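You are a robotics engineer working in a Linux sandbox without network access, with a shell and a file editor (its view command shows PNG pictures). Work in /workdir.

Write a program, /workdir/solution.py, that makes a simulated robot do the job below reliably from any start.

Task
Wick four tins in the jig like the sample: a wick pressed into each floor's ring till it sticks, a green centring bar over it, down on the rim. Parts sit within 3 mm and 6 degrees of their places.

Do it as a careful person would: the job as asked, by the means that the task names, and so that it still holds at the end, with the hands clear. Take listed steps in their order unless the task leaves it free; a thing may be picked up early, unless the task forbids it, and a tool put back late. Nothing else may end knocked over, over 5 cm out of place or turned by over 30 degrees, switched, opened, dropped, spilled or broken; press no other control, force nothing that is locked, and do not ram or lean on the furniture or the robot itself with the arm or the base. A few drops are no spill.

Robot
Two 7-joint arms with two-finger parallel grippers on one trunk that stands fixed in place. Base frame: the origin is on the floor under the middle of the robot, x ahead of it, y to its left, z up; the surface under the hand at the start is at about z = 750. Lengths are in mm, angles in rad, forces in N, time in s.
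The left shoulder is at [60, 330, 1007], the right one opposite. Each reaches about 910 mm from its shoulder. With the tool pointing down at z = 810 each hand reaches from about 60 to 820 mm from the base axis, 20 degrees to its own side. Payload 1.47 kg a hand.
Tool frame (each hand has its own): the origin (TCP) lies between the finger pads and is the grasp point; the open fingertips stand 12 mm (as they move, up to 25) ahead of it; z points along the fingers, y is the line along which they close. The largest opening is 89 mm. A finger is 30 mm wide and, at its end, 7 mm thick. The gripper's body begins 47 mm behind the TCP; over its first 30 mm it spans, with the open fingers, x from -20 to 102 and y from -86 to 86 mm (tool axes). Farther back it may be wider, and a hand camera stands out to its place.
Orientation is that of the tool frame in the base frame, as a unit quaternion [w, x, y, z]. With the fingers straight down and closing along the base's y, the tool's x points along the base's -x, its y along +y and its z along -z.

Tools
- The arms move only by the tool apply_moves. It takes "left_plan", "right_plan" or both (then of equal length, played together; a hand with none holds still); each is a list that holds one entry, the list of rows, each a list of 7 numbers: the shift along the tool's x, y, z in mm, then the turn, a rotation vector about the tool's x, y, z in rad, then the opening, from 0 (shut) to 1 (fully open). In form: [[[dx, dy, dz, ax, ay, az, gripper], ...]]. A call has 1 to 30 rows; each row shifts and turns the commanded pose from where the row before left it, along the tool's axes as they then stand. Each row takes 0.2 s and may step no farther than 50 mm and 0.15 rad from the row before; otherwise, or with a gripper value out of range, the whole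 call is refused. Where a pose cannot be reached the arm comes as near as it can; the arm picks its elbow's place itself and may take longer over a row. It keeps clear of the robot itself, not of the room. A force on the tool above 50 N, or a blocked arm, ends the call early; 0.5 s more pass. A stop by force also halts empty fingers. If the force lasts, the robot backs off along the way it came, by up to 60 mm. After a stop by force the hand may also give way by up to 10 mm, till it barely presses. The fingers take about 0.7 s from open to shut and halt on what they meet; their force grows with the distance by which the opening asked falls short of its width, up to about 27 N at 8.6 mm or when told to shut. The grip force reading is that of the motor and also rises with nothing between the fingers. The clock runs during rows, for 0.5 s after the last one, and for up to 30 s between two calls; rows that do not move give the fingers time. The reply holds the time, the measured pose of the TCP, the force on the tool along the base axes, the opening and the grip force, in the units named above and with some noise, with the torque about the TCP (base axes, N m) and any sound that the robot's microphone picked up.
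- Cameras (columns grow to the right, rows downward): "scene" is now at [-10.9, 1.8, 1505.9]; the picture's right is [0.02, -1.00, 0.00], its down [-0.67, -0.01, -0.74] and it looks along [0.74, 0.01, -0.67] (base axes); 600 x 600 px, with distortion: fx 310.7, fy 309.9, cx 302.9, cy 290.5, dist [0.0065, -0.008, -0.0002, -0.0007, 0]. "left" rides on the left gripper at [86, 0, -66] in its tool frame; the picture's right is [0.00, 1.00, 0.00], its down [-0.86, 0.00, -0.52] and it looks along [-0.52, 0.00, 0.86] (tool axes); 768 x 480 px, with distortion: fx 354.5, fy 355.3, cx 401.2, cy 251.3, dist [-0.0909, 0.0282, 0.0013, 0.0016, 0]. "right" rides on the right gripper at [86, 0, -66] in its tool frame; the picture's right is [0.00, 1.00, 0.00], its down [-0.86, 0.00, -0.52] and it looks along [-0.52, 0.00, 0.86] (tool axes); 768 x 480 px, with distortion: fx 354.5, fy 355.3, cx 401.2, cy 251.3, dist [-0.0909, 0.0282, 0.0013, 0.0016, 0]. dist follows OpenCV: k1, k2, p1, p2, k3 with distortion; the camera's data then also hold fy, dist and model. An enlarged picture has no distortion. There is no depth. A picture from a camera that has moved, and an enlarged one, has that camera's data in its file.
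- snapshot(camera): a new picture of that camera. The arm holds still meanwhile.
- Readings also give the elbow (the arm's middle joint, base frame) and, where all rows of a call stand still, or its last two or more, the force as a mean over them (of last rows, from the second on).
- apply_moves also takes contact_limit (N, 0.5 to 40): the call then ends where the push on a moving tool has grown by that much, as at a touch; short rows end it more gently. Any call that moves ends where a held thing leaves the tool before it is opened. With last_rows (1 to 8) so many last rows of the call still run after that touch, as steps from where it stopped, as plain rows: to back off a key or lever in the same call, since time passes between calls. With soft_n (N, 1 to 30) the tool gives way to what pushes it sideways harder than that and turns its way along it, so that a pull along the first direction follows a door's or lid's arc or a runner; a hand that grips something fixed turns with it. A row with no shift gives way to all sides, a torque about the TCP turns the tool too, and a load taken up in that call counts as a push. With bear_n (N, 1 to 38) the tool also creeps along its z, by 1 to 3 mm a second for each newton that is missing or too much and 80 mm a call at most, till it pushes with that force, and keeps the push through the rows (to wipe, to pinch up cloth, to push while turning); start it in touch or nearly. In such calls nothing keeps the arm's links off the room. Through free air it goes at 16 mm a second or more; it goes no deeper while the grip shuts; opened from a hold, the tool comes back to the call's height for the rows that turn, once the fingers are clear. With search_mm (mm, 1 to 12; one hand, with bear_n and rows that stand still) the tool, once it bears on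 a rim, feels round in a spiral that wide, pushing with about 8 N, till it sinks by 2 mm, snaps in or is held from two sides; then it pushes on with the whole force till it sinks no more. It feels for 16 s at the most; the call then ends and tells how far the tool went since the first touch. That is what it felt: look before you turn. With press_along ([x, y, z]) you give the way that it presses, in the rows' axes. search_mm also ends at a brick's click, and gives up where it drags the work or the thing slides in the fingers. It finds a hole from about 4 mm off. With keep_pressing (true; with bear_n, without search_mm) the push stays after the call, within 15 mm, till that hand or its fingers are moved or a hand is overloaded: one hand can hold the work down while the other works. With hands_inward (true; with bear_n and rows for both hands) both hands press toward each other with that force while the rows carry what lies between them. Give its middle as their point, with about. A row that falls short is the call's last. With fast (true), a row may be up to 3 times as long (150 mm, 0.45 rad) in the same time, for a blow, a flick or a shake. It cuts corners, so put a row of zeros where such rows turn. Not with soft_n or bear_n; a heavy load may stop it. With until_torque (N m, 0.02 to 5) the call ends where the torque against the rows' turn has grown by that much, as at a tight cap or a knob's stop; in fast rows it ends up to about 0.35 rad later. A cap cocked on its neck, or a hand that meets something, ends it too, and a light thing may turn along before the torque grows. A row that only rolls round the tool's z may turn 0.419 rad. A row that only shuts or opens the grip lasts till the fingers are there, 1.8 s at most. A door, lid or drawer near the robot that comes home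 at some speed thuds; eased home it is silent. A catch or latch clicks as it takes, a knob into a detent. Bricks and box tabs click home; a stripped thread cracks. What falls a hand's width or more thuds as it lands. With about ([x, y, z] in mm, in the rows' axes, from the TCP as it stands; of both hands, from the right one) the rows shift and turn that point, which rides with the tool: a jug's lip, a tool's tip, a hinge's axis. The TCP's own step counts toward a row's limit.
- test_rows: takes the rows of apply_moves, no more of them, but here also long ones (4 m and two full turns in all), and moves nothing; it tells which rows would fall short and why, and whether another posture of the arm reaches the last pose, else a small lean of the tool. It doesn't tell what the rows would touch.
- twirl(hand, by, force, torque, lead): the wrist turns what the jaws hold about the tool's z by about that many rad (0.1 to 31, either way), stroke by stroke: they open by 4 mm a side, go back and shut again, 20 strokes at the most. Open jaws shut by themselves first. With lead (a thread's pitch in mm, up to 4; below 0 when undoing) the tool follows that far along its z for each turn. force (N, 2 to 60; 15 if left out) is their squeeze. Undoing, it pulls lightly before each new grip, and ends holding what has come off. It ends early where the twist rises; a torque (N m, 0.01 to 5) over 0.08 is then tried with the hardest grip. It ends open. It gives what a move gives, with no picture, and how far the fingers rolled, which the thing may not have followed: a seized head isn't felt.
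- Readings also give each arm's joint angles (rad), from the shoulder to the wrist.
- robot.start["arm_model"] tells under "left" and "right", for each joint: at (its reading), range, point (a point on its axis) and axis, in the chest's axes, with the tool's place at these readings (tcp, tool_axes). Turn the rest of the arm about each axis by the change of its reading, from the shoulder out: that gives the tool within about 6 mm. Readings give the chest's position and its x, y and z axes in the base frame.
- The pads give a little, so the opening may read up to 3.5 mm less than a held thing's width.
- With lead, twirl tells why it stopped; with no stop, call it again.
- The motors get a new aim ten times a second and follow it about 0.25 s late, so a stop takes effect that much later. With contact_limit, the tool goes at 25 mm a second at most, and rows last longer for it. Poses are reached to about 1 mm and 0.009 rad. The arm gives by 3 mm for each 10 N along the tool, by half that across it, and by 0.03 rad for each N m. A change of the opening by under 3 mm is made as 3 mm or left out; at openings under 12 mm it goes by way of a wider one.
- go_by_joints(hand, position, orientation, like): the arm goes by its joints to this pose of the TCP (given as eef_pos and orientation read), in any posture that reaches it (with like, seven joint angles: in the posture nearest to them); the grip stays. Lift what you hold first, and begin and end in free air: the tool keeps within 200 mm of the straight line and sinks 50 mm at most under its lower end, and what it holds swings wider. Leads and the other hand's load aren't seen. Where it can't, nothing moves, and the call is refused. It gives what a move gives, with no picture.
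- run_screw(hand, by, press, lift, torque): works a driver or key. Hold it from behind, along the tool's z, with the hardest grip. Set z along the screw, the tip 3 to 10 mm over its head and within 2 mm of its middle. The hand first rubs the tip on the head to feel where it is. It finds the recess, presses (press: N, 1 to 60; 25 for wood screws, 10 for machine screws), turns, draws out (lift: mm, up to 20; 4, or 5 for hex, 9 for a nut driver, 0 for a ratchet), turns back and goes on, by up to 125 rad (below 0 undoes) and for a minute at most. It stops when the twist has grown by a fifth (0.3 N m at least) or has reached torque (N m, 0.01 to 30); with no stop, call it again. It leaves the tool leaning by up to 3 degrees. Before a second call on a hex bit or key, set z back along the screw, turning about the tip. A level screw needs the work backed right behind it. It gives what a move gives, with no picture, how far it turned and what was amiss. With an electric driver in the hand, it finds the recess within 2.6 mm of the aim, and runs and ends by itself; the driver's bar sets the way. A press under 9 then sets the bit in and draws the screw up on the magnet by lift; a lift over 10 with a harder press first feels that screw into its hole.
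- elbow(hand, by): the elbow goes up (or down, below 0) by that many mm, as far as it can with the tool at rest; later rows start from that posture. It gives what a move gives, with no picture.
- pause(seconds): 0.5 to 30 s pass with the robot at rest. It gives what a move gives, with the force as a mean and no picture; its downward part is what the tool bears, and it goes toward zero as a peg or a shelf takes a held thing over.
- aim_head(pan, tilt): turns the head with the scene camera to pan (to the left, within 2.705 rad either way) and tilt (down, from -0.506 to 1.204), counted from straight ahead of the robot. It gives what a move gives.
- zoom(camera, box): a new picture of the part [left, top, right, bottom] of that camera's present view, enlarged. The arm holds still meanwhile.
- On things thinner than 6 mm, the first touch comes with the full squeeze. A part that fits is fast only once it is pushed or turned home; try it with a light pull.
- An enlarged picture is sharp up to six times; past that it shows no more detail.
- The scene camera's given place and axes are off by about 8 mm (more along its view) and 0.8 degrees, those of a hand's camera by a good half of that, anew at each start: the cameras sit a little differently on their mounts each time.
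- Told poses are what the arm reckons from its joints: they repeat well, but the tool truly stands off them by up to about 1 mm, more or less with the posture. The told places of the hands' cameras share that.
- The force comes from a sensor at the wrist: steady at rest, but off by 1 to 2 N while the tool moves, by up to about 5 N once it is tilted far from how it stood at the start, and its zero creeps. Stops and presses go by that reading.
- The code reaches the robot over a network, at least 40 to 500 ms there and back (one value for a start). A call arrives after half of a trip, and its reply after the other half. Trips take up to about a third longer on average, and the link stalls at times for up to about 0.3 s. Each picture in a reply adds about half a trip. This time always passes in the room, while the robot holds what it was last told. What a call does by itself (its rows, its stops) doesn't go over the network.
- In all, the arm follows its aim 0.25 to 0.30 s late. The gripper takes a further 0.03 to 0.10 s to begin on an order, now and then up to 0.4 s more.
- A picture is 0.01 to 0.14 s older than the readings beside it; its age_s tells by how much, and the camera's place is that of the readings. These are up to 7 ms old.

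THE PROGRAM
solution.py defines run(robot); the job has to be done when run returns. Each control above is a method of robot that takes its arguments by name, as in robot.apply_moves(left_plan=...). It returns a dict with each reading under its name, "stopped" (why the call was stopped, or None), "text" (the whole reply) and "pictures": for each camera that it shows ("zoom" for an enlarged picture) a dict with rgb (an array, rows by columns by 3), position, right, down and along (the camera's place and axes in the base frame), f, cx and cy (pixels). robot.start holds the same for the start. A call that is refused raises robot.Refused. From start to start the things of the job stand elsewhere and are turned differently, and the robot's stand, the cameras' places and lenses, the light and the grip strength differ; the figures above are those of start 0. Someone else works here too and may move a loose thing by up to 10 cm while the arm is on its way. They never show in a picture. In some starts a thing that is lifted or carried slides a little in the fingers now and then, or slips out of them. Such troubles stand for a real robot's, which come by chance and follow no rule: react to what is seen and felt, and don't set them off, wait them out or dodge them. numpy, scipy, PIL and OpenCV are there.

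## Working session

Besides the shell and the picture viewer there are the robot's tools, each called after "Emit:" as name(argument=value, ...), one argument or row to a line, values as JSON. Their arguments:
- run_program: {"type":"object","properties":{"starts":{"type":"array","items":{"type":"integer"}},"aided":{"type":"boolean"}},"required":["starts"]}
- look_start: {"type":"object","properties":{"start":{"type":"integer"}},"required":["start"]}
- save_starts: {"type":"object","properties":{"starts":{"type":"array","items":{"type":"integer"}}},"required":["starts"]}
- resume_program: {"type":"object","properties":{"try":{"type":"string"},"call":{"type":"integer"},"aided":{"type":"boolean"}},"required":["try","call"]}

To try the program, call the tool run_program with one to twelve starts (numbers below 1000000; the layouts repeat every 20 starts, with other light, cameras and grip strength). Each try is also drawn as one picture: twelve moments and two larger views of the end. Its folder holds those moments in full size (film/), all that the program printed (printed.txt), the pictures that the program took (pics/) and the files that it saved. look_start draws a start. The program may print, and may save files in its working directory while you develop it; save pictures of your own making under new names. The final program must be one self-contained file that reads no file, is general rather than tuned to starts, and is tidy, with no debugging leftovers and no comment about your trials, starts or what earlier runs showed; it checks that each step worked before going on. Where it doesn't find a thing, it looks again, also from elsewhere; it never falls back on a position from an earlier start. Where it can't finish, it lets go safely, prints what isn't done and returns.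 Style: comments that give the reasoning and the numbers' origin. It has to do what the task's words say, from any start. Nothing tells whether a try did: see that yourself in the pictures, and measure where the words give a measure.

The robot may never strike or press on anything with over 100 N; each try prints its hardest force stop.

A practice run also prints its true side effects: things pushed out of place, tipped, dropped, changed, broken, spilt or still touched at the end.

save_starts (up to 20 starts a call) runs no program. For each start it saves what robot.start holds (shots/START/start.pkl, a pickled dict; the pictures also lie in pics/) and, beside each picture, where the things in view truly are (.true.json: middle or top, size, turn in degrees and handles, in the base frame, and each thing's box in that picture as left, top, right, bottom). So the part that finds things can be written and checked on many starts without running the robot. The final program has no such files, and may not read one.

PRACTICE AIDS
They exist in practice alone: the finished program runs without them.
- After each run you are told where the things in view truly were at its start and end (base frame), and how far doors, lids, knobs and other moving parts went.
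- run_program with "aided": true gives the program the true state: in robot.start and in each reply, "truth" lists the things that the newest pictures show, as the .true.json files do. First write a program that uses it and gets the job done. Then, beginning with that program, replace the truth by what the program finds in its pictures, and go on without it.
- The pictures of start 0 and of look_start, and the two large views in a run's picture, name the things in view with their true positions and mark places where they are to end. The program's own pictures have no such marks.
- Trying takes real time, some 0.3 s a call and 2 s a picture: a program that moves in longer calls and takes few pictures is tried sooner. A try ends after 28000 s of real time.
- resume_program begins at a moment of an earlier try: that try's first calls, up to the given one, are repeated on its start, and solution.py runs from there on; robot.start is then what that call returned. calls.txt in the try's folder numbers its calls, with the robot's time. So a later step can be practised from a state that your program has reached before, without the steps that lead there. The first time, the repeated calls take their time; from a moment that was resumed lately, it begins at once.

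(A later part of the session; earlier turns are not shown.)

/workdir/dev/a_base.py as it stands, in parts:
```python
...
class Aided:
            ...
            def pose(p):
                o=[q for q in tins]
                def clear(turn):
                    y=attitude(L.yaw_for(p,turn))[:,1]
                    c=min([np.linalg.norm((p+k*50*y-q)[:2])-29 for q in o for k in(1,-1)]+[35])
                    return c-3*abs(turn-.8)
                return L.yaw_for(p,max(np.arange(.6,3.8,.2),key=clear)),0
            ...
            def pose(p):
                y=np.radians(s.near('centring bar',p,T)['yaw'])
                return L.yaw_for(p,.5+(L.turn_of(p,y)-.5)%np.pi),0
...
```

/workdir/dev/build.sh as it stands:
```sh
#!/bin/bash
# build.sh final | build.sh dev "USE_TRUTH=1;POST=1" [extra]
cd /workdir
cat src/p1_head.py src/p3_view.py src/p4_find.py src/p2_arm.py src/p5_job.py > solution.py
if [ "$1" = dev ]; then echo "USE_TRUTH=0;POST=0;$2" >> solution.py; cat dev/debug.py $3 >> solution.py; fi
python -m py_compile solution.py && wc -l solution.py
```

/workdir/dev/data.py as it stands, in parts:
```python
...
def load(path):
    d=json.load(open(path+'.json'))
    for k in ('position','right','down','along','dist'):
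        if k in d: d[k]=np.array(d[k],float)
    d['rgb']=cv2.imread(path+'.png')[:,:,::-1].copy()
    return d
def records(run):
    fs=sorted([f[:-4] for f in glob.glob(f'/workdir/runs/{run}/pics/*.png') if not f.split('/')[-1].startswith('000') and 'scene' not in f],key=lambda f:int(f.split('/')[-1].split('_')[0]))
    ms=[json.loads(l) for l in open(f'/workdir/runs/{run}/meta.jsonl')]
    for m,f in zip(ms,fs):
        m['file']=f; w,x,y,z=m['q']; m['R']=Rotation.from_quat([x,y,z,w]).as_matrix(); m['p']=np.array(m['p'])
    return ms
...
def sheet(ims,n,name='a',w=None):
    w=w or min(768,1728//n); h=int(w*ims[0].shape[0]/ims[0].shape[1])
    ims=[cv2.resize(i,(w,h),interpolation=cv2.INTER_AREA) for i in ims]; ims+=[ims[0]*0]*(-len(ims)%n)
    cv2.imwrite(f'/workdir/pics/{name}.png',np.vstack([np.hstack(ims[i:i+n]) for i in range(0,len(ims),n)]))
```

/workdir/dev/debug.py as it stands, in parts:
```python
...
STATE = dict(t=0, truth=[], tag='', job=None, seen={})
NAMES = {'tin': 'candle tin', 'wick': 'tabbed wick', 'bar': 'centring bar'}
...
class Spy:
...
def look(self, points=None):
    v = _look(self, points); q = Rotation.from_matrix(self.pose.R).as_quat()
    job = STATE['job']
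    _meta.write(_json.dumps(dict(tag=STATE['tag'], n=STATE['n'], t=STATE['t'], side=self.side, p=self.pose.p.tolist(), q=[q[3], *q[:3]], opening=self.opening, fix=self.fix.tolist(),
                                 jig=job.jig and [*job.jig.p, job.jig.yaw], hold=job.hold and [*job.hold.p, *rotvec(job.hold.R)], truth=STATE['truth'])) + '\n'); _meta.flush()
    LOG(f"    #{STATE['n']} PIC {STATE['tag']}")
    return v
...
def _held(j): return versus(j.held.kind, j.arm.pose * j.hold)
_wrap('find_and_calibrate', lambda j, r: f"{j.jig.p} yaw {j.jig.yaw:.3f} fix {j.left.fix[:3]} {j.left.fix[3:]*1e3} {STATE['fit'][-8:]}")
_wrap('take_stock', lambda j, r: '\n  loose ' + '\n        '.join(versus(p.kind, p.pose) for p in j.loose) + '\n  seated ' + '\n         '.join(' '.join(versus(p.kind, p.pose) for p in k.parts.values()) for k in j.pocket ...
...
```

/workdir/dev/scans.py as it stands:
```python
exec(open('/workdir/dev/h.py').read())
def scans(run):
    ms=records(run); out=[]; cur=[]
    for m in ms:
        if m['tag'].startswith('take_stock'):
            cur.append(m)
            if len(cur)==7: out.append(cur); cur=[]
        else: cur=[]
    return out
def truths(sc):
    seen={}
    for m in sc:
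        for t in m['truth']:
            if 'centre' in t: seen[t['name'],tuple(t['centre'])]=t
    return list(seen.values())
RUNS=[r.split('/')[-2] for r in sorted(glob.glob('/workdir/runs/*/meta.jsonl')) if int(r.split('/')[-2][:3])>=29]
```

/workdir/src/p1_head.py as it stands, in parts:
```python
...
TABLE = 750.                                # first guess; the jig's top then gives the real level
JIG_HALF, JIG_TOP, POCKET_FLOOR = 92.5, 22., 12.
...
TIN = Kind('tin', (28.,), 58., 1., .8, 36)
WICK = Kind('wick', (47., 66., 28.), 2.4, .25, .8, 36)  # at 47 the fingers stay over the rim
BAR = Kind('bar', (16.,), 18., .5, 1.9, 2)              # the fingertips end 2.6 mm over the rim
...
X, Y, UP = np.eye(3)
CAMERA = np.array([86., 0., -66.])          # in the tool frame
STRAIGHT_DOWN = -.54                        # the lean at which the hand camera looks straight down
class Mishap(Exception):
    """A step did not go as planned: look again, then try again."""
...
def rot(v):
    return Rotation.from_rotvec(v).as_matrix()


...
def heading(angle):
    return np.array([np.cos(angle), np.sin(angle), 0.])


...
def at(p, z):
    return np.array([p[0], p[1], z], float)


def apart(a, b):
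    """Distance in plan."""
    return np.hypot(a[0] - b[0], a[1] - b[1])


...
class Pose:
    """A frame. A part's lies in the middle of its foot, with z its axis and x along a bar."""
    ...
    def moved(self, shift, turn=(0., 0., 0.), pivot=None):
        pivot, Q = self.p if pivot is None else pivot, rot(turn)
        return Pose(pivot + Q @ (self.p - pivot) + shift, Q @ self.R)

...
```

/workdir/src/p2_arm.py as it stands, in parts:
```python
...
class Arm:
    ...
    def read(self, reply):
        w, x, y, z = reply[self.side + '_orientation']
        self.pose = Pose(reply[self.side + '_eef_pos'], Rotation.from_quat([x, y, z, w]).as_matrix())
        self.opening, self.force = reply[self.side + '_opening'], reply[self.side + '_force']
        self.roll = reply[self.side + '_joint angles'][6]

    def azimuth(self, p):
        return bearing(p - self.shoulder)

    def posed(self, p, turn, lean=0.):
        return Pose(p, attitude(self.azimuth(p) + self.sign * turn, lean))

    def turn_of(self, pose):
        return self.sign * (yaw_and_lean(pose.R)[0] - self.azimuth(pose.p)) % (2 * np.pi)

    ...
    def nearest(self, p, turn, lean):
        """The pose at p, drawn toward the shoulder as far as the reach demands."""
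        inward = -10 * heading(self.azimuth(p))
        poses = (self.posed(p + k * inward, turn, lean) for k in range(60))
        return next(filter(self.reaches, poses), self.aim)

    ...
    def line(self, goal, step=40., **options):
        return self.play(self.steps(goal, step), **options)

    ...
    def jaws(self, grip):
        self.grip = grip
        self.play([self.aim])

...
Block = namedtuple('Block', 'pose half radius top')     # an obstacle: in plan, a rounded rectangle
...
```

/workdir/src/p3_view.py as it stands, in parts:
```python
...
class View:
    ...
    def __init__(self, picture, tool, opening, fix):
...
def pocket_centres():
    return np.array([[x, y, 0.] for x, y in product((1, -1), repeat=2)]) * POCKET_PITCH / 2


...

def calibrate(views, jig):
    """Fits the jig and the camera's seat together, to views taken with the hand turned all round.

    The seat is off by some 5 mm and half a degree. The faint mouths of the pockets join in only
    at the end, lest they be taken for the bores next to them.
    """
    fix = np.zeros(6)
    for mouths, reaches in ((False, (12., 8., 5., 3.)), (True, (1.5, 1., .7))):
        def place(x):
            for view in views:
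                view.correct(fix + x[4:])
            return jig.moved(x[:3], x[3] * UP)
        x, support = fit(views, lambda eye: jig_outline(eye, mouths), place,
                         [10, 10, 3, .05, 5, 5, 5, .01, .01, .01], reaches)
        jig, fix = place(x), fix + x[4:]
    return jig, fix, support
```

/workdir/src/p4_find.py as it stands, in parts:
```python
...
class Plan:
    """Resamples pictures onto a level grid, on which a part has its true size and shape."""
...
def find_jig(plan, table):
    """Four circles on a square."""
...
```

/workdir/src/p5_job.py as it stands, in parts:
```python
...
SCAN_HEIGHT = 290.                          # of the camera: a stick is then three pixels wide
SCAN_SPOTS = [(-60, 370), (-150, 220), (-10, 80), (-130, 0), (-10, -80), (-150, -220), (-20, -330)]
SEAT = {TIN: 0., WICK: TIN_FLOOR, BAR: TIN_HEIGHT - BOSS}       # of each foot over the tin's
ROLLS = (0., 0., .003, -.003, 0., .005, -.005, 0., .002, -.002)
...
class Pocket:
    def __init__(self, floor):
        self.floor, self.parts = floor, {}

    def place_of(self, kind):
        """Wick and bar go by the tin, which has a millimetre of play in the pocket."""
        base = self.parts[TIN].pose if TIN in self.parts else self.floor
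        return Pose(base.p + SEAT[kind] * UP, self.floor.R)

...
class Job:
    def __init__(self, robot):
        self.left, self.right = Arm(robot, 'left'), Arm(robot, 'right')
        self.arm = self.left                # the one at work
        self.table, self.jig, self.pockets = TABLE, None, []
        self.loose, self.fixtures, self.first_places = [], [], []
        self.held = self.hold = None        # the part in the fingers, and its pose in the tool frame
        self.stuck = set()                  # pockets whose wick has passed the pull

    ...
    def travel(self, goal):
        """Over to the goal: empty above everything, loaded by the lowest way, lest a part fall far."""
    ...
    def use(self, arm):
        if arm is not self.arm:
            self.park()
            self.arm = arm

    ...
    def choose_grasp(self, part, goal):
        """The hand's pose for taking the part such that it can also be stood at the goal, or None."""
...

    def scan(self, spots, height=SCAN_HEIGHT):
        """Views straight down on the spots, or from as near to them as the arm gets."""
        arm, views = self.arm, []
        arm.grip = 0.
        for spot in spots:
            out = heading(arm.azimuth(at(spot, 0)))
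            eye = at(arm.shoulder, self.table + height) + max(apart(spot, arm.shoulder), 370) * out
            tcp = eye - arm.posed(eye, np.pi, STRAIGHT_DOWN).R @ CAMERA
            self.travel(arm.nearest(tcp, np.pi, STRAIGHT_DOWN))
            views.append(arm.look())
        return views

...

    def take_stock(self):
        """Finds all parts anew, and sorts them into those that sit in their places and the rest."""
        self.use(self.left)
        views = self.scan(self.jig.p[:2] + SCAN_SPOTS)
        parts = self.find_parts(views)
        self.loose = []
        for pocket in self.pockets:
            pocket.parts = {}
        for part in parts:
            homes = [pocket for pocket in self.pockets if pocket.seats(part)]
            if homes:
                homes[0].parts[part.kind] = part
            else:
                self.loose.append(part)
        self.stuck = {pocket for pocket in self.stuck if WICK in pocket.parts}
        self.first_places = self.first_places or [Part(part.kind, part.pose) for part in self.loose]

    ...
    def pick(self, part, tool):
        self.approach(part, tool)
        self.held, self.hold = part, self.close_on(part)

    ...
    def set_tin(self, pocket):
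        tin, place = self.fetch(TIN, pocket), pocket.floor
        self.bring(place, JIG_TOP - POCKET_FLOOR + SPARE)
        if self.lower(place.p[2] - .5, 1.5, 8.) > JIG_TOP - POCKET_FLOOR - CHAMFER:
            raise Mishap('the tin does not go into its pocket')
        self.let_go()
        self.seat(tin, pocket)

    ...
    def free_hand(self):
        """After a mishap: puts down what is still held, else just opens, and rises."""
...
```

View /workdir/pics/a.png

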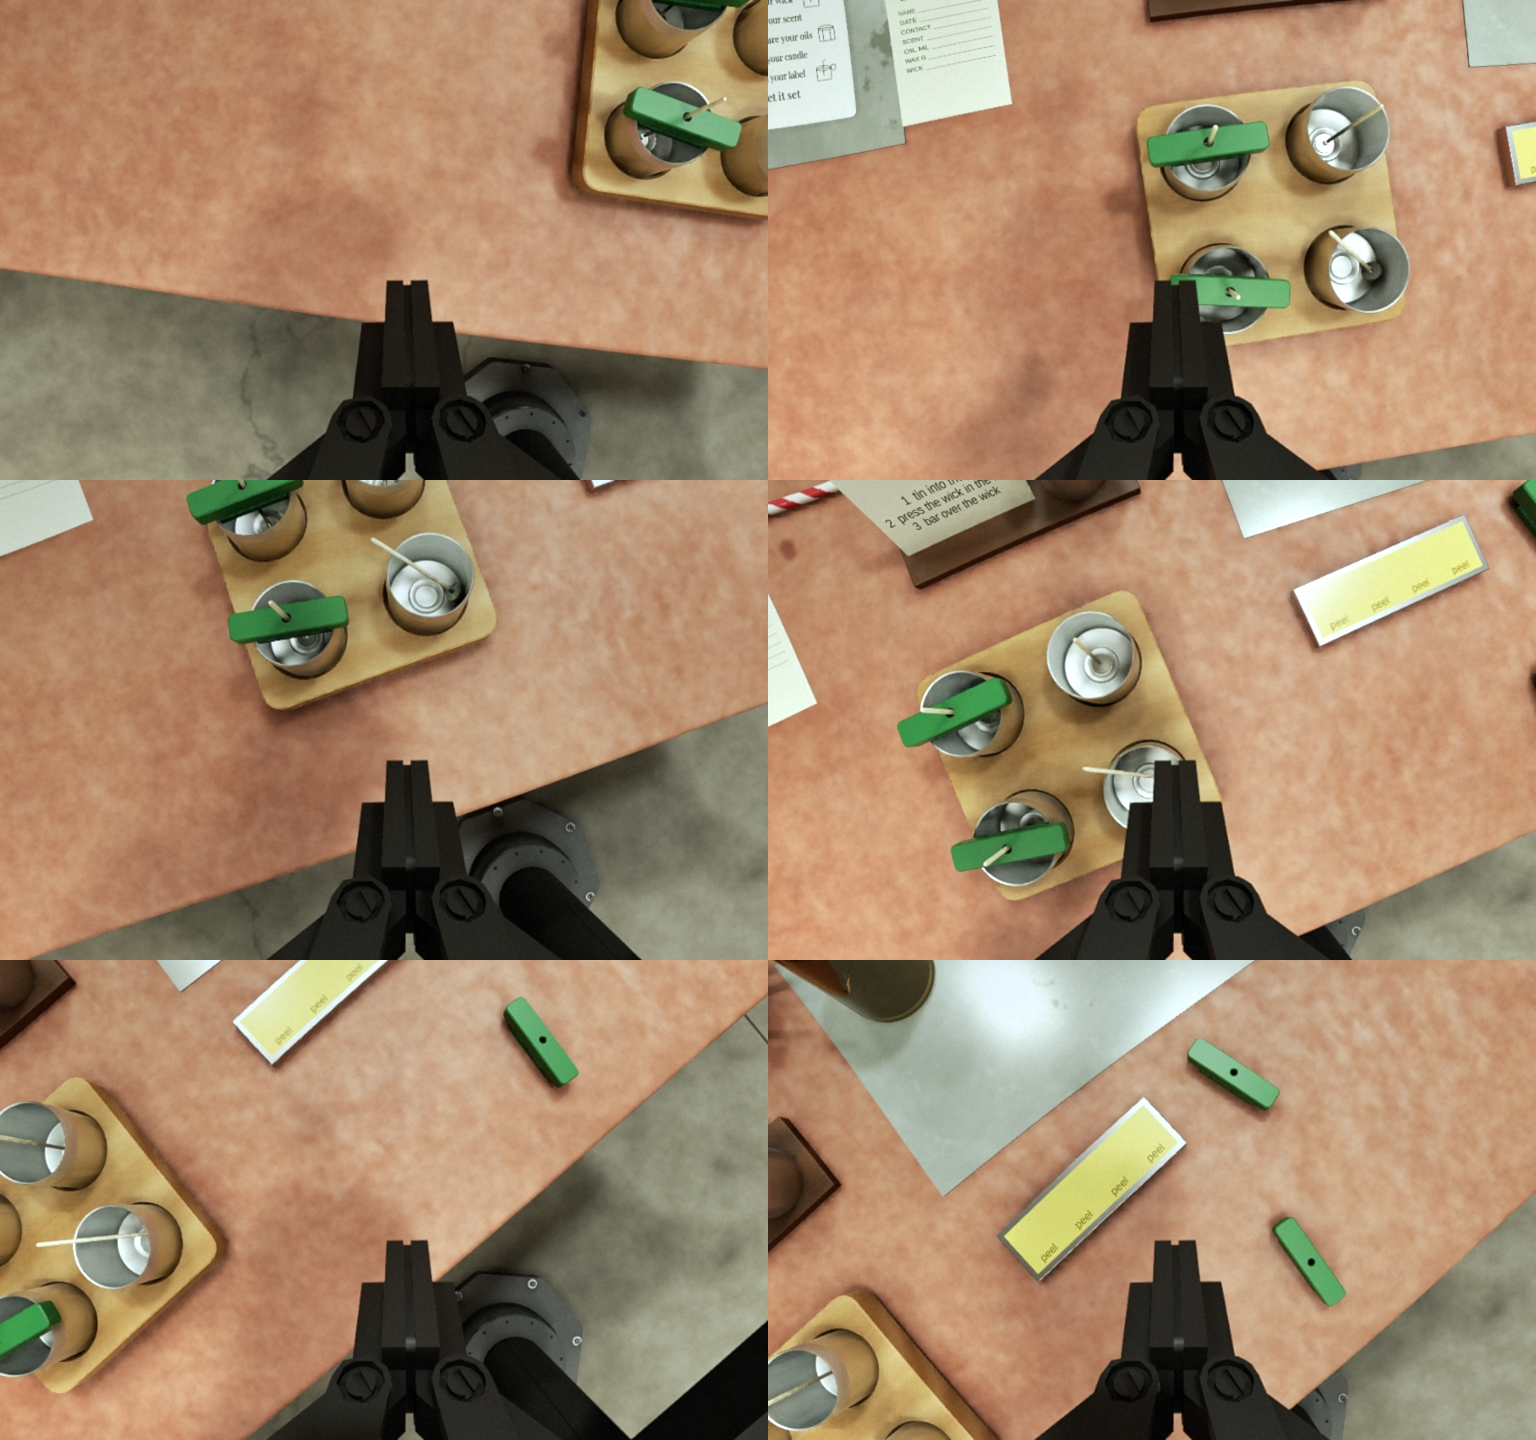

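```bash
cd /workdir; python - <<'EOF'
import re
s=open('src/p5_job.py').read()
a=s.index("    def scan(self"); b=s.index("    def take_stock(self")
s=s[:a]+'''    def scan(self, arm, spots, height=SCAN_HEIGHT):
        """Views straight down on the spots, or from as near to them as the arm gets."""
        self.use(arm)
        arm.grip, views = 0., []
        for spot in spots:
            out = heading(arm.azimuth(at(spot, 0)))
            eye = at(arm.shoulder, self.table + height) + max(apart(spot, arm.shoulder), 370) * out
            tcp = eye - arm.posed(eye, np.pi, STRAIGHT_DOWN).R @ CAMERA
            self.travel(arm.nearest(tcp, np.pi, STRAIGHT_DOWN))
            views.append(arm.look())
        return views

    def circle_jig(self, arm, jig):
        self.use(arm)
        arm.grip, views = 0., []
        for turn, height, lean in CALIBRATION_POSES:
            self.travel(arm.nearest(at(jig.p, TABLE + height), turn, lean))
            views.append(arm.look())
        return views

    def find_and_calibrate(self):
        for x in (480, 580, 400):
            views = self.scan(self.left, [(x, y) for y in (400, 140, -120)], 430)
            for jig in find_jig(Plan(views, (250, -400), (900, 650)), TABLE)[:1]:
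                jig, fix, support = calibrate(self.circle_jig(self.left, jig), jig, 10.)
                if support > .45:
                    self.left.fix, self.table = fix, jig.p[2] - JIG_TOP
                    self.right.fix = calibrate(self.circle_jig(self.right, jig), jig, .3)[1]
                    self.place_jig(jig)
                    return
        raise Mishap('the jig was not found')

    def place_jig(self, jig):
        self.jig = jig
        for pocket in self.pockets:
            pocket.floor = jig * Pose(pocket.centre - (JIG_TOP - POCKET_FLOOR) * UP)
        self.fixtures = [Block(jig, np.full(2, JIG_HALF), 8., jig.p[2]),
                         Block(Pose(jig.p + SAMPLE_PLACE), SAMPLE_HALF, 8., self.table + SAMPLE_TOP)]

'''+s[b:]
s=s.replace('''        self.use(self.left)
        views = self.scan(self.jig.p[:2] + SCAN_SPOTS)
''','''        views = self.scan(self.left, self.jig.p[:2] + SCAN_SPOTS)
''')
s=s.replace('''    def __init__(self, floor):
        self.floor, self.parts = floor, {}
''','''    def __init__(self, centre):
        self.centre, self.floor, self.parts = centre, None, {}
''')
s=s.replace("        self.table, self.jig, self.pockets = TABLE, None, []\n","""        self.table, self.jig = TABLE, None
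        # The pockets farthest from the wicks and bars come first, so nothing is carried over them.
        self.pockets = [Pocket(c) for c in sorted(pocket_centres(), key=lambda c: (-c[1], -c[0]))]
""")
s=s.replace("SEAT = {TIN","""MORE_LEFT = [(60, -160), (-230, -80), (70, 0), (-70, 0), (-230, 130), (40, 220), (-200, 380), (-20, 500)]
MORE_RIGHT = [(-80, -130), (60, -300), (-220, -330), (-60, -470)]
CALIBRATION_POSES = [(3.14, 150, .4), (4.2, 130, 0), (3.14, 125, 0), (2.2, 130, 0), (1.4, 180, -.3), (.7, 150, 0)]
SAMPLE_PLACE, SAMPLE_HALF, SAMPLE_TOP = np.array([200., 75., 0.]), np.array([65., 170.]), 90.
SEAT = {TIN""")
open('src/p5_job.py','w').write(s)
s=open('src/p3_view.py').read()
s=s.replace("def calibrate(views, jig):","def calibrate(views, jig, doubt):").replace("[10, 10, 3, .05, 5, 5, 5, .01, .01, .01]","[doubt, doubt, doubt / 3, doubt / 200, 5, 5, 5, .01, .01, .01]")
open('src/p3_view.py','w').write(s)
s=open('dev/debug.py').read()
s=s.replace("{j.left.fix[3:]*1e3} {","{j.left.fix[3:]*1e3} right {j.right.fix[:3]} {j.right.fix[3:]*1e3} {")
open('dev/debug.py','w').write(s)
EOF
cat > dev/x4.py <<'EOF'

# ---- experiment: scatter parts on purpose and scan
def drop(job, kind, foot, lean=0., roll=0., turn=None):
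    arm = job.left
    cands = [p for p in job.loose if p.kind is kind and job.choose_grasp(p, job.pockets[0].place_of(kind).moved(60 * UP))]
    if not cands: return
    part = min(cands, key=lambda p: apart(p.pose.p, job.jig.p))
    try:
        job.pick(part, job.choose_grasp(part, job.pockets[0].place_of(kind).moved(60 * UP)))
        tool = arm.posed(foot + UP * job.hold.p[2], turn or kind.turn)
        job.travel(Pose(at(tool.p, job.table + 170), tool.R))
        tool = tool.moved(0, lean * tool.R[:, 1] + roll * tool.R[:, 0], foot + 8 * UP)
        arm.line(Pose(at(tool.p, job.table + 170), tool.R)); arm.line(tool, 20., contact_limit=6)
        job.held = None; arm.jaws(min(1., (kind.width + 25) / 89))
    except Mishap as m: print(m)
    job.held = None; job.loose.remove(part)
    with suppress(Mishap): arm.line(Pose(at(arm.aim.p, job.table + 190), arm.aim.R)); arm.line(arm.posed(arm.aim.p, arm.turn_of(arm.aim)))

def wide(job):
    STATE['tag'] = 'wide'
    c = job.jig.p[:2]
    job.scan(job.left, c + SCAN_SPOTS); job.scan(job.left, c + MORE_LEFT); job.scan(job.right, c + MORE_RIGHT); job.use(job.left)

def run(robot):
    spy = Spy(robot); job = Job(spy); STATE['job'] = job; Job.find_parts = truth_parts
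    try:
        job.arm = job.right; job.find_and_calibrate(); job.take_stock(); arm = job.left
        rng = np.random.default_rng(int(abs(robot.start['left_eef_pos'][0]) * 10)); r = lambda a: rng.uniform(-a, a)
        J = lambda x, y, z: at(job.jig([x, y, 0]), job.table + z)
        for pocket in job.pockets[1:]:
            try: job.set_tin(pocket)
            except Mishap: job.free_hand(); job.take_stock()
        drop(job, TIN, J(55 + r(8), 85 + r(25), 42), r(.1))
        drop(job, WICK, J(-60 + r(30), -170 + r(20), 30), -.9, turn=2.5 + r(1))
        drop(job, WICK, J(47 + 26, -47 + r(8), 75), r(.1))
        drop(job, WICK, J(-47 + r(20), -92 + r(4), 70), r(.2))
        drop(job, WICK, J(r(10), r(10), 75), -.4)
        drop(job, BAR, J(-110 + r(30), 190 + r(30), 55), 0, .9 * np.sign(r(1)), turn=1.57)
        drop(job, BAR, J(-47 + r(15), 47 + r(15), 80), r(.5))
        drop(job, BAR, J(-98 + r(6), r(20), 75), 0, turn=2 + r(1))
        drop(job, BAR, J(-40 + r(40), 290 + r(30), 100), r(.3), .8, turn=1.57)
        wide(job)
    except Exception:
        print(_tb.format_exc()[-700:])
EOF
dev/build.sh dev "USE_TRUTH=1" dev/x4.py
for f in runs/03[2-8]*/log.txt; do echo $f $(grep -o "J=\[[^]]*\]" $f | sed 's/J=\[//;s/\]//' | awk '{a=$3<0?-$3:$3; if(a>m)m=a; b=$1<0?-$1:$1; if(b>n)n=b} END{print m,n}') $(grep -c "reach" $f); done
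```

```text
1298 solution.py
runs/032_start10/log.txt 2
runs/032_start19/log.txt 0
runs/032_start2/log.txt 0
runs/033_start10/log.txt 2.9 3.1 1
runs/033_start4/log.txt 1.8 1.8 0
runs/033_start9/log.txt 2.7 2.8 0
runs/034_start19/log.txt 2.4 2.3 0
runs/034_start2/log.txt 1.6 1.6 0
runs/034_start9/log.txt 2.7 3 1
runs/035_start19/log.txt 2.4 2 0
runs/036_start19/log.txt 2.4 2.3 0
runs/037_start19/log.txt 2.9 3.1 0
runs/037_start4/log.txt 1. 0.9 0
runs/037_start59/log.txt 3.1 3.1 0
runs/038_start4/log.txt 0.7 0.8 0
```

Emit:
run_program(
  starts=[3,6,0,13],
  aided=true,
)

```text
start 3: the program ran to its end; ended at 395 s after 242 calls; force stops 0; side effects: none; picture: runs/039_start3/film.png
truly, at the start (base frame, mm): wicking jig middle [547.0, 176.0, 761.0], turned -171.0 degrees; candle tin middle [445.0, 450.0, 771.0], turned 117.0 degrees; tabbed wick middle [641.0, -16.0, 796.0], turned -101.0 degrees; centring bar middle [491.0, -153.0, 758.0], turned 164.0 degrees; candle tin middle [542.0, 371.0, 771.0], turned 81.0 degrees; tabbed wick middle [634.0, -54.0, 796.0], turned -101.0 degrees; centring bar middle [498.0, 8.0, 758.0], turned -31.0 degrees; candle tin middle [642.0, 371.0, 771.0], turned -83.0 degrees; tabbed wick middle [626.0, -91.0, 796.0], turned -101.0 degrees; centring bar middle [531.0, -80.0, 758.0], turned 127.0 degrees; candle tin middle [472.0, 561.0, 771.0], turned -47.0 degrees; tabbed wick middle [619.0, -128.0, 796.0], turned -101.0 degrees; centring bar middle [448.0, -79.0, 758.0], turned -85.0 degrees; wick plate middle [627.0, -72.0, 754.0], turned -101.0 degrees
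truly, at the end (base frame, mm): wicking jig middle [547.0, 176.0, 761.0], turned -171.0 degrees; candle tin middle [601.0, 136.0, 783.0], turned 79.0 degrees; tabbed wick middle [566.0, 18.0, 754.0], turned -96.0 degrees; centring bar middle [480.0, 460.0, 759.0], turned 3.0 degrees; candle tin middle [493.0, 215.0, 783.0], turned 59.0 degrees; centring bar middle [498.0, 9.0, 758.0], turned -32.0 degrees; candle tin middle [507.0, 121.0, 783.0], turned 130.0 degrees; tabbed wick middle [509.0, 31.0, 764.0], turned 180.0 degrees; centring bar middle [494.0, 215.0, 806.0], turned 97.0 degrees; candle tin middle [586.0, 230.0, 783.0], turned -83.0 degrees; tabbed wick middle [538.0, 184.0, 810.0], turned -88.0 degrees; centring bar middle [421.0, 133.0, 758.0], turned -73.0 degrees
truly, parts that move: spray button slides from 0 (shut) to 4 (open) mm: -0 at the start, -0 to -0 on the way, -0 at the end
the left arm fell short
the hand met something on its way to the bar

start 6: the program ran to its end; ended at 427 s after 254 calls; force stops 0; side effects: none; picture: runs/039_start6/film.png
truly, at the start (base frame, mm): wicking jig middle [665.0, 240.0, 761.0], turned -90.0 degrees; candle tin middle [582.0, 431.0, 771.0], turned -105.0 degrees; tabbed wick middle [642.0, 82.0, 796.0], turned -84.0 degrees; centring bar middle [549.0, 58.0, 758.0], turned -168.0 degrees; candle tin middle [587.0, 566.0, 771.0], turned -35.0 degrees; tabbed wick middle [645.0, 44.0, 796.0], turned -84.0 degrees; centring bar middle [510.0, 302.0, 758.0], turned -27.0 degrees; candle tin middle [688.0, 396.0, 771.0], turned 67.0 degrees; tabbed wick middle [649.0, 7.0, 796.0], turned -84.0 degrees; centring bar middle [537.0, -58.0, 758.0], turned -55.0 degrees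; candle tin middle [492.0, 418.0, 771.0], turned -22.0 degrees; tabbed wick middle [653.0, -31.0, 796.0], turned -84.0 degrees; centring bar middle [508.0, 209.0, 758.0], turned 16.0 degrees; wick plate middle [644.0, 25.0, 754.0], turned -84.0 degrees
truly, at the end (base frame, mm): wicking jig middle [665.0, 240.0, 761.0], turned -90.0 degrees; candle tin middle [618.0, 192.0, 783.0], turned -130.0 degrees; centring bar middle [537.0, 242.0, 759.0], turned -100.0 degrees; candle tin middle [714.0, 296.0, 792.0], turned -65.0 degrees; centring bar middle [632.0, 292.0, 812.0], turned -76.0 degrees; candle tin middle [714.0, 193.0, 783.0], turned 62.0 degrees; centring bar middle [579.0, 512.0, 758.0], turned -76.0 degrees; candle tin middle [618.0, 287.0, 783.0], turned -39.0 degrees; centring bar middle [567.0, 403.0, 758.0], turned 98.0 degrees

start 0: the program ran to its end; ended at 285 s after 166 calls; force stops 0; side effects: tin bar2 is still touched; picture: runs/039_start0/film.png
truly, at the start (base frame, mm): wicking jig middle [640.0, 64.0, 761.0], turned 88.0 degrees; candle tin middle [636.0, 417.0, 771.0], turned 94.0 degrees; tabbed wick middle [645.0, -91.0, 796.0], turned -88.0 degrees; centring bar middle [461.0, -145.0, 758.0], turned 171.0 degrees; candle tin middle [478.0, 111.0, 771.0], turned 57.0 degrees; tabbed wick middle [647.0, -129.0, 796.0], turned -88.0 degrees; centring bar middle [472.0, -35.0, 758.0], turned -126.0 degrees; candle tin middle [517.0, 328.0, 771.0], turned 172.0 degrees; tabbed wick middle [648.0, -167.0, 796.0], turned -88.0 degrees; centring bar middle [564.0, -127.0, 758.0], turned 89.0 degrees; candle tin middle [504.0, 221.0, 771.0], turned -168.0 degrees; tabbed wick middle [649.0, -205.0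, 796.0], turned -88.0 degrees; centring bar middle [565.0, -260.0, 758.0], turned 82.0 degrees; wick plate middle [644.0, -148.0, 754.0], turned -88.0 degrees
truly, at the end (base frame, mm): wicking jig middle [640.0, 64.0, 761.0], turned 88.0 degrees; candle tin middle [636.0, 417.0, 771.0], turned 94.0 degrees; tabbed wick middle [605.0, -50.0, 767.0], turned -26.0 degrees; centring bar middle [461.0, -145.0, 758.0], turned 171.0 degrees; candle tin middle [687.0, 14.0, 783.0], turned 59.0 degrees; tabbed wick middle [667.0, 19.0, 799.0], turned -77.0 degrees; centring bar middle [562.0, 274.0, 909.0], turned -97.0 degrees; candle tin middle [697.0, 182.0, 781.0], turned 164.0 degrees; tabbed wick middle [574.0, -72.0, 764.0], turned -57.0 degrees; centring bar middle [564.0, -127.0, 758.0], turned 89.0 degrees; candle tin middle [591.0, 17.0, 783.0], turned -178.0 degrees; tabbed wick middle [629.0, 56.0, 810.0], turned -47.0 degrees; centring bar middle [565.0, -260.0, 758.0], turned 82.0 degrees; sample board middle [809.0, 207.0, 793.0], turned -99.0 degrees; record card middle [798.0, 414.0, 751.0], turned -88.0 degrees; spray button middle [925.0, 156.0, 854.0], slid to -0.0 (shut 0.0, open 4.0)
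truly, parts that move: spray button slides from 0 (shut) to 4 (open) mm: -0 at the start, -0 to -0 on the way, -0 at the end
the left arm fell short
the left arm fell short
the left arm fell short
part, tool)
    ~~~~~~~~~~~~~^^^^^^^^^^^^
  File "solution.py", line 891, in approach
    self.travel(self.hover(tool))
    ~~~~~~~~~~~^^^^^^^^^^^^^^^^^^
  File "solution.py", line 734, in travel
    arm.play(poses[1:])
    ~~~~~~~~^^^^^^^^^^^
  File "solution.py", line 535, in play
    reply = self.robot.apply_moves(**{self.side + '_plan': [rows]}, **options)
  File "solution.py", line 1172, in call
    rep = getattr(s.r, name)(**k); s.n += 1
           ~~~~~~~~~~~~^^
Refused: row 1 steps farther than a row can; nothing moved

start 13: the program ran to its end; ended at 405 s after 255 calls; force stops 0; side effects: none; picture: runs/039_start13/film.png
truly, at the start (base frame, mm): wicking jig middle [465.0, 40.0, 761.0], turned -90.0 degrees; candle tin middle [381.0, 339.0, 771.0], turned 8.0 degrees; tabbed wick middle [491.0, -129.0, 796.0], turned -93.0 degrees; centring bar middle [316.0, -242.0, 758.0], turned 95.0 degrees; candle tin middle [462.0, 289.0, 771.0], turned -88.0 degrees; tabbed wick middle [489.0, -167.0, 796.0], turned -93.0 degrees; centring bar middle [375.0, -145.0, 758.0], turned 15.0 degrees; candle tin middle [366.0, 220.0, 771.0], turned -79.0 degrees; tabbed wick middle [486.0, -205.0, 796.0], turned -93.0 degrees; centring bar middle [319.0, -6.0, 758.0], turned 35.0 degrees; candle tin middle [314.0, 105.0, 771.0], turned 91.0 degrees; tabbed wick middle [484.0, -242.0, 796.0], turned -93.0 degrees; centring bar middle [387.0, -244.0, 758.0], turned 178.0 degrees; sample board middle [648.0, 49.0, 793.0], turned -93.0 degrees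; spray button middle [775.0, 106.0, 854.0], slid to -0.0 (shut 0.0, open 4.0); wick plate middle [484.0, -185.0, 754.0], turned -93.0 degrees
truly, at the end (base frame, mm): wicking jig middle [465.0, 40.0, 761.0], turned -90.0 degrees; candle tin middle [515.0, 127.0, 793.0], turned -12.0 degrees; tabbed wick middle [424.0, -153.0, 754.0], turned 174.0 degrees; centring bar middle [411.0, 334.0, 759.0], turned 106.0 degrees; candle tin middle [418.0, -8.0, 783.0], turned -126.0 degrees; tabbed wick middle [498.0, 6.0, 798.0], turned -149.0 degrees; centring bar middle [411.0, 85.0, 810.0], turned 79.0 degrees; candle tin middle [513.0, -7.0, 783.0], turned -94.0 degrees; tabbed wick middle [431.0, -100.0, 754.0], turned 174.0 degrees; centring bar middle [356.0, 237.0, 758.0], turned 72.0 degrees; candle tin middle [417.0, 88.0, 783.0], turned 98.0 degrees; tabbed wick middle [478.0, 51.0, 810.0], turned -56.0 degrees; centring bar middle [306.0, 61.0, 759.0], turned -131.0 degrees
truly, parts that move: spray button slides from 0 (shut) to 4 (open) mm: -0 at the start, -0 to -0 on the way, -0 at the end
the left arm fell short
```

```bash
cd /workdir; for r in runs/039_*; do echo $r; grep "find_and_cal" $r/log.txt | grep -v PIC| cut -c1-200; grep -B2 "out of reach" $r/log.txt | grep -v PIC | cut -c1-330; done; tail -30 runs/039_start0/log.txt | grep "^    #" | cut -c1-200
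```

```text
runs/039_start0
find_and_calibrate (1.8s): [639.5  63.6 770.4] yaw -0.036 fix [ 3.   0.5 -3.3] [ 0.3 -3.3  8.1] right [ 4.3  1.  -2.8] [-10.2   2.9   6.5] sup=0.83
    #116 l t=204.3 n=1 at=[643.9, -90.4, 835.9] F=[-0.3, 0.1, 0.2] op=2.5 J=[-2.3 -1.1  2.7  0.9  0.4  1.2 -2.6]  
    #117 l t=207.4 n=11 at=[587.5, -87.5, 917.8] F=[-0.2, -0.3, 0.5] op=2.5 J=[-2.1 -0.9  2.5  1.   0.5  1.4 -1.5]  
    #118 l t=208.9 n=7 at=[578.9, -101.9, 917.3] F=[-0.5, 0.2, 0.1] op=2.5 J=[-2.2 -1.2  2.4  0.4  0.3  1.7 -1.3]   left hand out of reach, approached as far as the arm can: row 4 (row 4: the arm is stretched; short by 6.0 mm and 0.105 rad)
    #119 l t=209.9 n=1 at=[577.7, -100.4, 926.9] F=[-0.3, 0.1, 0.6] op=2.5 J=[-2.2 -1.2  2.4  0.4  0.3  1.7 -1.3]   left hand out of reach, approached as far as the arm can: row 1 (row 1: the arm is stretched; short by 11.0 mm and 0.0 rad)
--
    #125 l t=218.4 n=1 at=[643.1, -127.7, 820.8] F=[-0.5, -0.5, 1.0] op=2.5 J=[-2.2 -1.1  2.6  0.9  0.4  1.1 -2.5]  
    #126 l t=219.5 n=1 at=[642.8, -127.3, 835.3] F=[-0.5, 0.4, 0.5] op=2.5 J=[-2.2 -1.1  2.6  0.9  0.4  1.1 -2.5]  
    #127 l t=223.5 n=12 at=[697.8, 12.5, 901.1] F=[-0.8, 0.6, 0.4] op=2.5 J=[-2.6 -1.2  2.8  0.4  0.3  1.6 -2.4]   left hand out of reach, approached as far as the arm can: row 12 (row 12: the arm is stretched; short by 22.0 mm and 0.017 rad)
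    #128 l t=224.4 n=1 at=[696.4, 12.7, 907.0] F=[-0.5, 0.7, 0.3] op=2.5 J=[-2.6 -1.2  2.8  0.4  0.3  1.6 -2.4]   left hand out of reach, approached as far as the arm can: row 1 (row 1: the arm is stretched; short by 31.0 mm and 0.0 rad)
--
    #162 l t=277.5 n=1 at=[469.4, -34.8, 802.0] F=[-0.9, 0.4, 0.0] op=18.0 J=[-1.8 -0.6  2.5  1.9  0.5  0.8 -1.8]  
    #163 l t=281.8 n=18 at=[563.8, 271.9, 918.8] F=[-0.8, 0.3, 0.4] op=18.0 J=[-2.1 -0.3  2.1  2.   0.3  1.  -1.8]  
    #164 l t=283.9 n=7 at=[580.0, 270.0, 919.2] F=[-0.4, 0.5, -0.2] op=18.0 J=[-2.9 -1.2  2.5  0.4  0.5  2.4 -1.7]   left hand out of reach, approached as far as the arm can: row 7 (row 7: the arm is stretched; short by 3.0 mm and 0.122 rad)
    #165 l t=285.0 n=1 at=[578.1, 271.5, 927.3] F=[-0.6, 0.9, -0.3] op=18.0 J=[-2.9 -1.2  2.6  0.4  0.4  2.3 -1.7]   left hand out of reach, approached as far as the arm can: row 1 (row 1: the arm is stretched; short by 10.0 mm and 0.0 rad)
runs/039_start13
find_and_calibrate (1.9s): [465.6  40.  770.7] yaw -0.002 fix [-4.4 -1.   5.5] [-4.8 -3.5 -3. ] right [ 0.8 -2.   4.2] [-3.2  1.  -6.4] sup=0.80
    #167 l t=263.8 n=1 at=[319.6, -5.3, 803.2] F=[-0.1, 0.4, -0.3] op=17.9 J=[-0.2  0.3  1.1  2.4 -0.5  0.7 -1.3]  
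    #168 l t=267.5 n=15 at=[368.2, 235.9, 919.2] F=[0.1, 0.2, -0.4] op=17.9 J=[-1.9  0.7  2.3  2.6 -0.6  1.2 -1.1]  
    #169 l t=269.1 n=7 at=[357.1, 239.0, 919.7] F=[-0.5, 0.3, -0.2] op=17.9 J=[-2.3  1.1  2.4  3.  -1.1  0.8 -0.9]   left hand out of reach, approached as far as the arm can: row 5 (row 5: the arm would meet the robot's body; short by 3.0 mm and 0.105 rad)
runs/039_start3
find_and_calibrate (2.0s): [545.8 176.4 769.9] yaw 0.165 fix [-1.3  0.6  3.4] [ 3.4 -0.9 -5.5] right [-6.1 -0.9  1.2] [ 1.8  3.7 -4.9] sup=0.80
    #112 l t=187.9 n=1 at=[639.3, -15.6, 832.1] F=[-0.5, -0.5, -0.3] op=2.4 J=[-2.2 -1.   2.4  1.1  0.6  1.2 -1.7]  
    #113 l t=191.6 n=14 at=[518.2, 11.7, 917.6] F=[-0.1, 0.0, 0.1] op=2.4 J=[-1.6 -0.6  2.   1.7  0.6  1.2 -0.5]  
    #114 l t=193.2 n=7 at=[534.5, -2.2, 917.1] F=[0.1, -0.1, -0.1] op=2.4 J=[-2.4 -1.2  2.3  0.3  0.6  2.2 -0.2]   left hand out of reach, approached as far as the arm can: row 5 (row 5: the arm is stretched; short by 6.0 mm and 0.122 rad)
    #115 l t=194.1 n=1 at=[533.8, -0.5, 927.5] F=[0.1, -0.2, -0.2] op=2.4 J=[-2.4 -1.2  2.4  0.4  0.6  2.1 -0.2]   left hand out of reach, approached as far as the arm can: row 1 (row 1: the arm is stretched; short by 11.0 mm and 0.0 rad)
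runs/039_start6
find_and_calibrate (1.8s): [665.4 240.7 770.4] yaw 0.006 fix [-4.5  1.3 -0. ] [ -2.2  -0.4 -14.5] right [-9.2 -1.3  9.5] [ 8.7 -4.2 -9.4] sup=0.81
    #147 l t=252.0 n=1 at=[643.3, -199.0, 820.1] F=[-0.8, 0.1, 1.0] op=2.5 J=[-2.2 -1.2  2.7  0.9  0.3  0.8 -2.8]  
    #148 l t=253.0 n=1 at=[642.9, -198.3, 832.1] F=[-0.3, 0.1, 0.2] op=2.5 J=[-2.1 -1.1  2.7  0.9  0.3  0.8 -2.8]  
    #149 l t=257.4 n=14 at=[641.9, 60.4, 918.1] F=[-0.3, 0.5, 0.8] op=2.5 J=[-2.3 -0.7  2.6  1.3  0.4  1.3 -2.5]  
    #150 l t=259.5 n=3 at=[622.9, 54.3, 918.8] F=[-0.6, 0.1, 0.3] op=2.5 J=[-1.9 -0.5  2.4  1.8  0.1  0.7 -2.3]  
    #151 l t=261.7 n=2 at=[622.4, 53.8, 880.5] F=[-0.2, 0.0, 1.0] op=2.5 J=[-2.  -0.6  2.4  1.8  0.1  0.7 -2.3] {'contact_limit': 6} 
    #152 l t=262.9 n=1 at=[622.4, 53.9, 880.6] F=[-0.2, -0.1, 0.9] op=26.8 J=[-2.  -0.6  2.4  1.8  0.1  0.7 -2.3]  
    #153 l t=264.0 n=2 at=[622.4, 53.7, 938.4] F=[-0.3, 0.1, 0.4] op=26.8 J=[-1.9 -0.5  2.3  1.7  0.1  0.8 -2.3]  
    #154 l t=265.5 n=3 at=[622.7, 53.7, 938.6] F=[-0.4, 0.4, 0.4] op=26.8 J=[-2.2 -0.7  2.5  1.3  0.4  1.3 -2.5]  
    #155 l t=268.8 n=12 at=[471.8, -34.9, 878.7] F=[-0.6, 0.2, 0.6] op=44.8 J=[-1.8 -0.5  2.4  1.8  0.4  1.  -1.7]  
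    #156 PIC measure bar where it was
    #157 l t=270.0 n=1 at=[471.8, -33.1, 864.0] F=[-0.3, 0.6, 0.4] op=44.8 J=[-1.8 -0.5  2.4  1.8  0.4  1.  -1.7]  
    #158 l t=273.9 n=5 at=[471.8, -33.1, 782.7] F=[-0.9, 0.3, 0.3] op=44.8 J=[-1.8 -0.6  2.5  1.9  0.5  0.8 -1.8] {'contact_limit': 5} 
    #159 PIC measure bar between the fingers
    #160 l t=275.3 n=2 at=[469.7, -35.3, 782.7] F=[-0.1, 0.4, 0.9] op=44.8 J=[-1.8 -0.6  2.5  1.9  0.5  0.8 -1.8]  
    #161 l t=276.6 n=1 at=[469.7, -35.1, 782.5] F=[-0.4, 0.4, 0.9] op=18.0 J=[-1.8 -0.6  2.5  1.9  0.5  0.8 -1.8]  
    #162 l t=277.5 n=1 at=[469.4, -34.8, 802.0] F=[-0.9, 0.4, 0.0] op=18.0 J=[-1.8 -0.6  2.5  1.9  0.5  0.8 -1.8]  
    #163 l t=281.8 n=18 at=[563.8, 271.9, 918.8] F=[-0.8, 0.3, 0.4] op=18.0 J=[-2.1 -0.3  2.1  2.   0.3  1.  -1.8]  
    #164 l t=283.9 n=7 at=[580.0, 270.0, 919.2] F=[-0.4, 0.5, -0.2] op=18.0 J=[-2.9 -1.2  2.5  0.4  0.5  2.4 -1.7]   left hand out of reach, approached as far as the arm can: row 7 (row 7: the arm is 
    #165 l t=285.0 n=1 at=[578.1, 271.5, 927.3] F=[-0.6, 0.9, -0.3] op=18.0 J=[-2.9 -1.2  2.6  0.4  0.4  2.3 -1.7]   left hand out of reach, approached as far as the arm can: row 1 (row 1: the arm is 
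```

```bash
cd /workdir; cat >> dev/scans.py <<'EOF'
def wide(run): return [m for m in records(run) if m['tag']=='wide']
def jig_of(m): return Pose(m['jig'][:3],rot(m['jig'][3]*UP))
EOF
cat > /tmp/a.py <<'EOF'
exec(open('/workdir/dev/scans.py').read())
ims=[]
for r in ('039_start3','039_start13','039_start6'):
    sc=wide(r); print(r,len(sc),[(t['name'][-4:],[int(c) for c in t['centre']],t['tilt']) for t in truths(sc) if t['name'] in NAMES.values()])
    ims+=[load(sc[k]['file'])['rgb'][:,:,::-1] for k in (3,4)]
sheet(ims,2)
EOF
python /tmp/a.py
```

```text
039_start3 19 [(' tin', [601, 136, 783], 0), ('wick', [566, 18, 754], 95), (' bar', [480, 460, 759], 90), (' tin', [493, 215, 783], 0), ('wick', [582, 140, 798], 43), (' bar', [498, 9, 758], 0), (' tin', [507, 121, 783], 0), ('wick', [509, 31, 764], 80), (' bar', [494, 215, 806], 0), (' tin', [586, 230, 783], 0), ('wick', [538, 184, 810], 0), (' bar', [421, 133, 758], 180)]
039_start13 19 [(' tin', [515, 127, 793], 0), ('wick', [424, -153, 754], 95), (' bar', [411, 334, 759], 90), (' tin', [418, -8, 783], 0), ('wick', [498, 6, 798], 42), (' bar', [411, 85, 810], 6), (' tin', [513, -7, 783], 0), ('wick', [431, -100, 754], 95), (' bar', [356, 237, 758], 0), (' tin', [417, 88, 783], 0), ('wick', [478, 51, 810], 0), (' bar', [306, 61, 759], 90)]
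039_start6 19 [(' tin', [618, 192, 783], 0), ('wick', [613, 18, 758], 101), (' bar', [537, 242, 759], 90), (' tin', [714, 296, 792], 21), ('wick', [696, 189, 797], 46), (' bar', [632, 292, 812], 0), (' tin', [714, 193, 783], 0), ('wick', [645, 101, 760], 87), (' bar', [579, 512, 758], 0), (' tin', [618, 287, 783], 0), ('wick', [665, 237, 810], 0), (' bar', [567, 403, 758], 180)]
```

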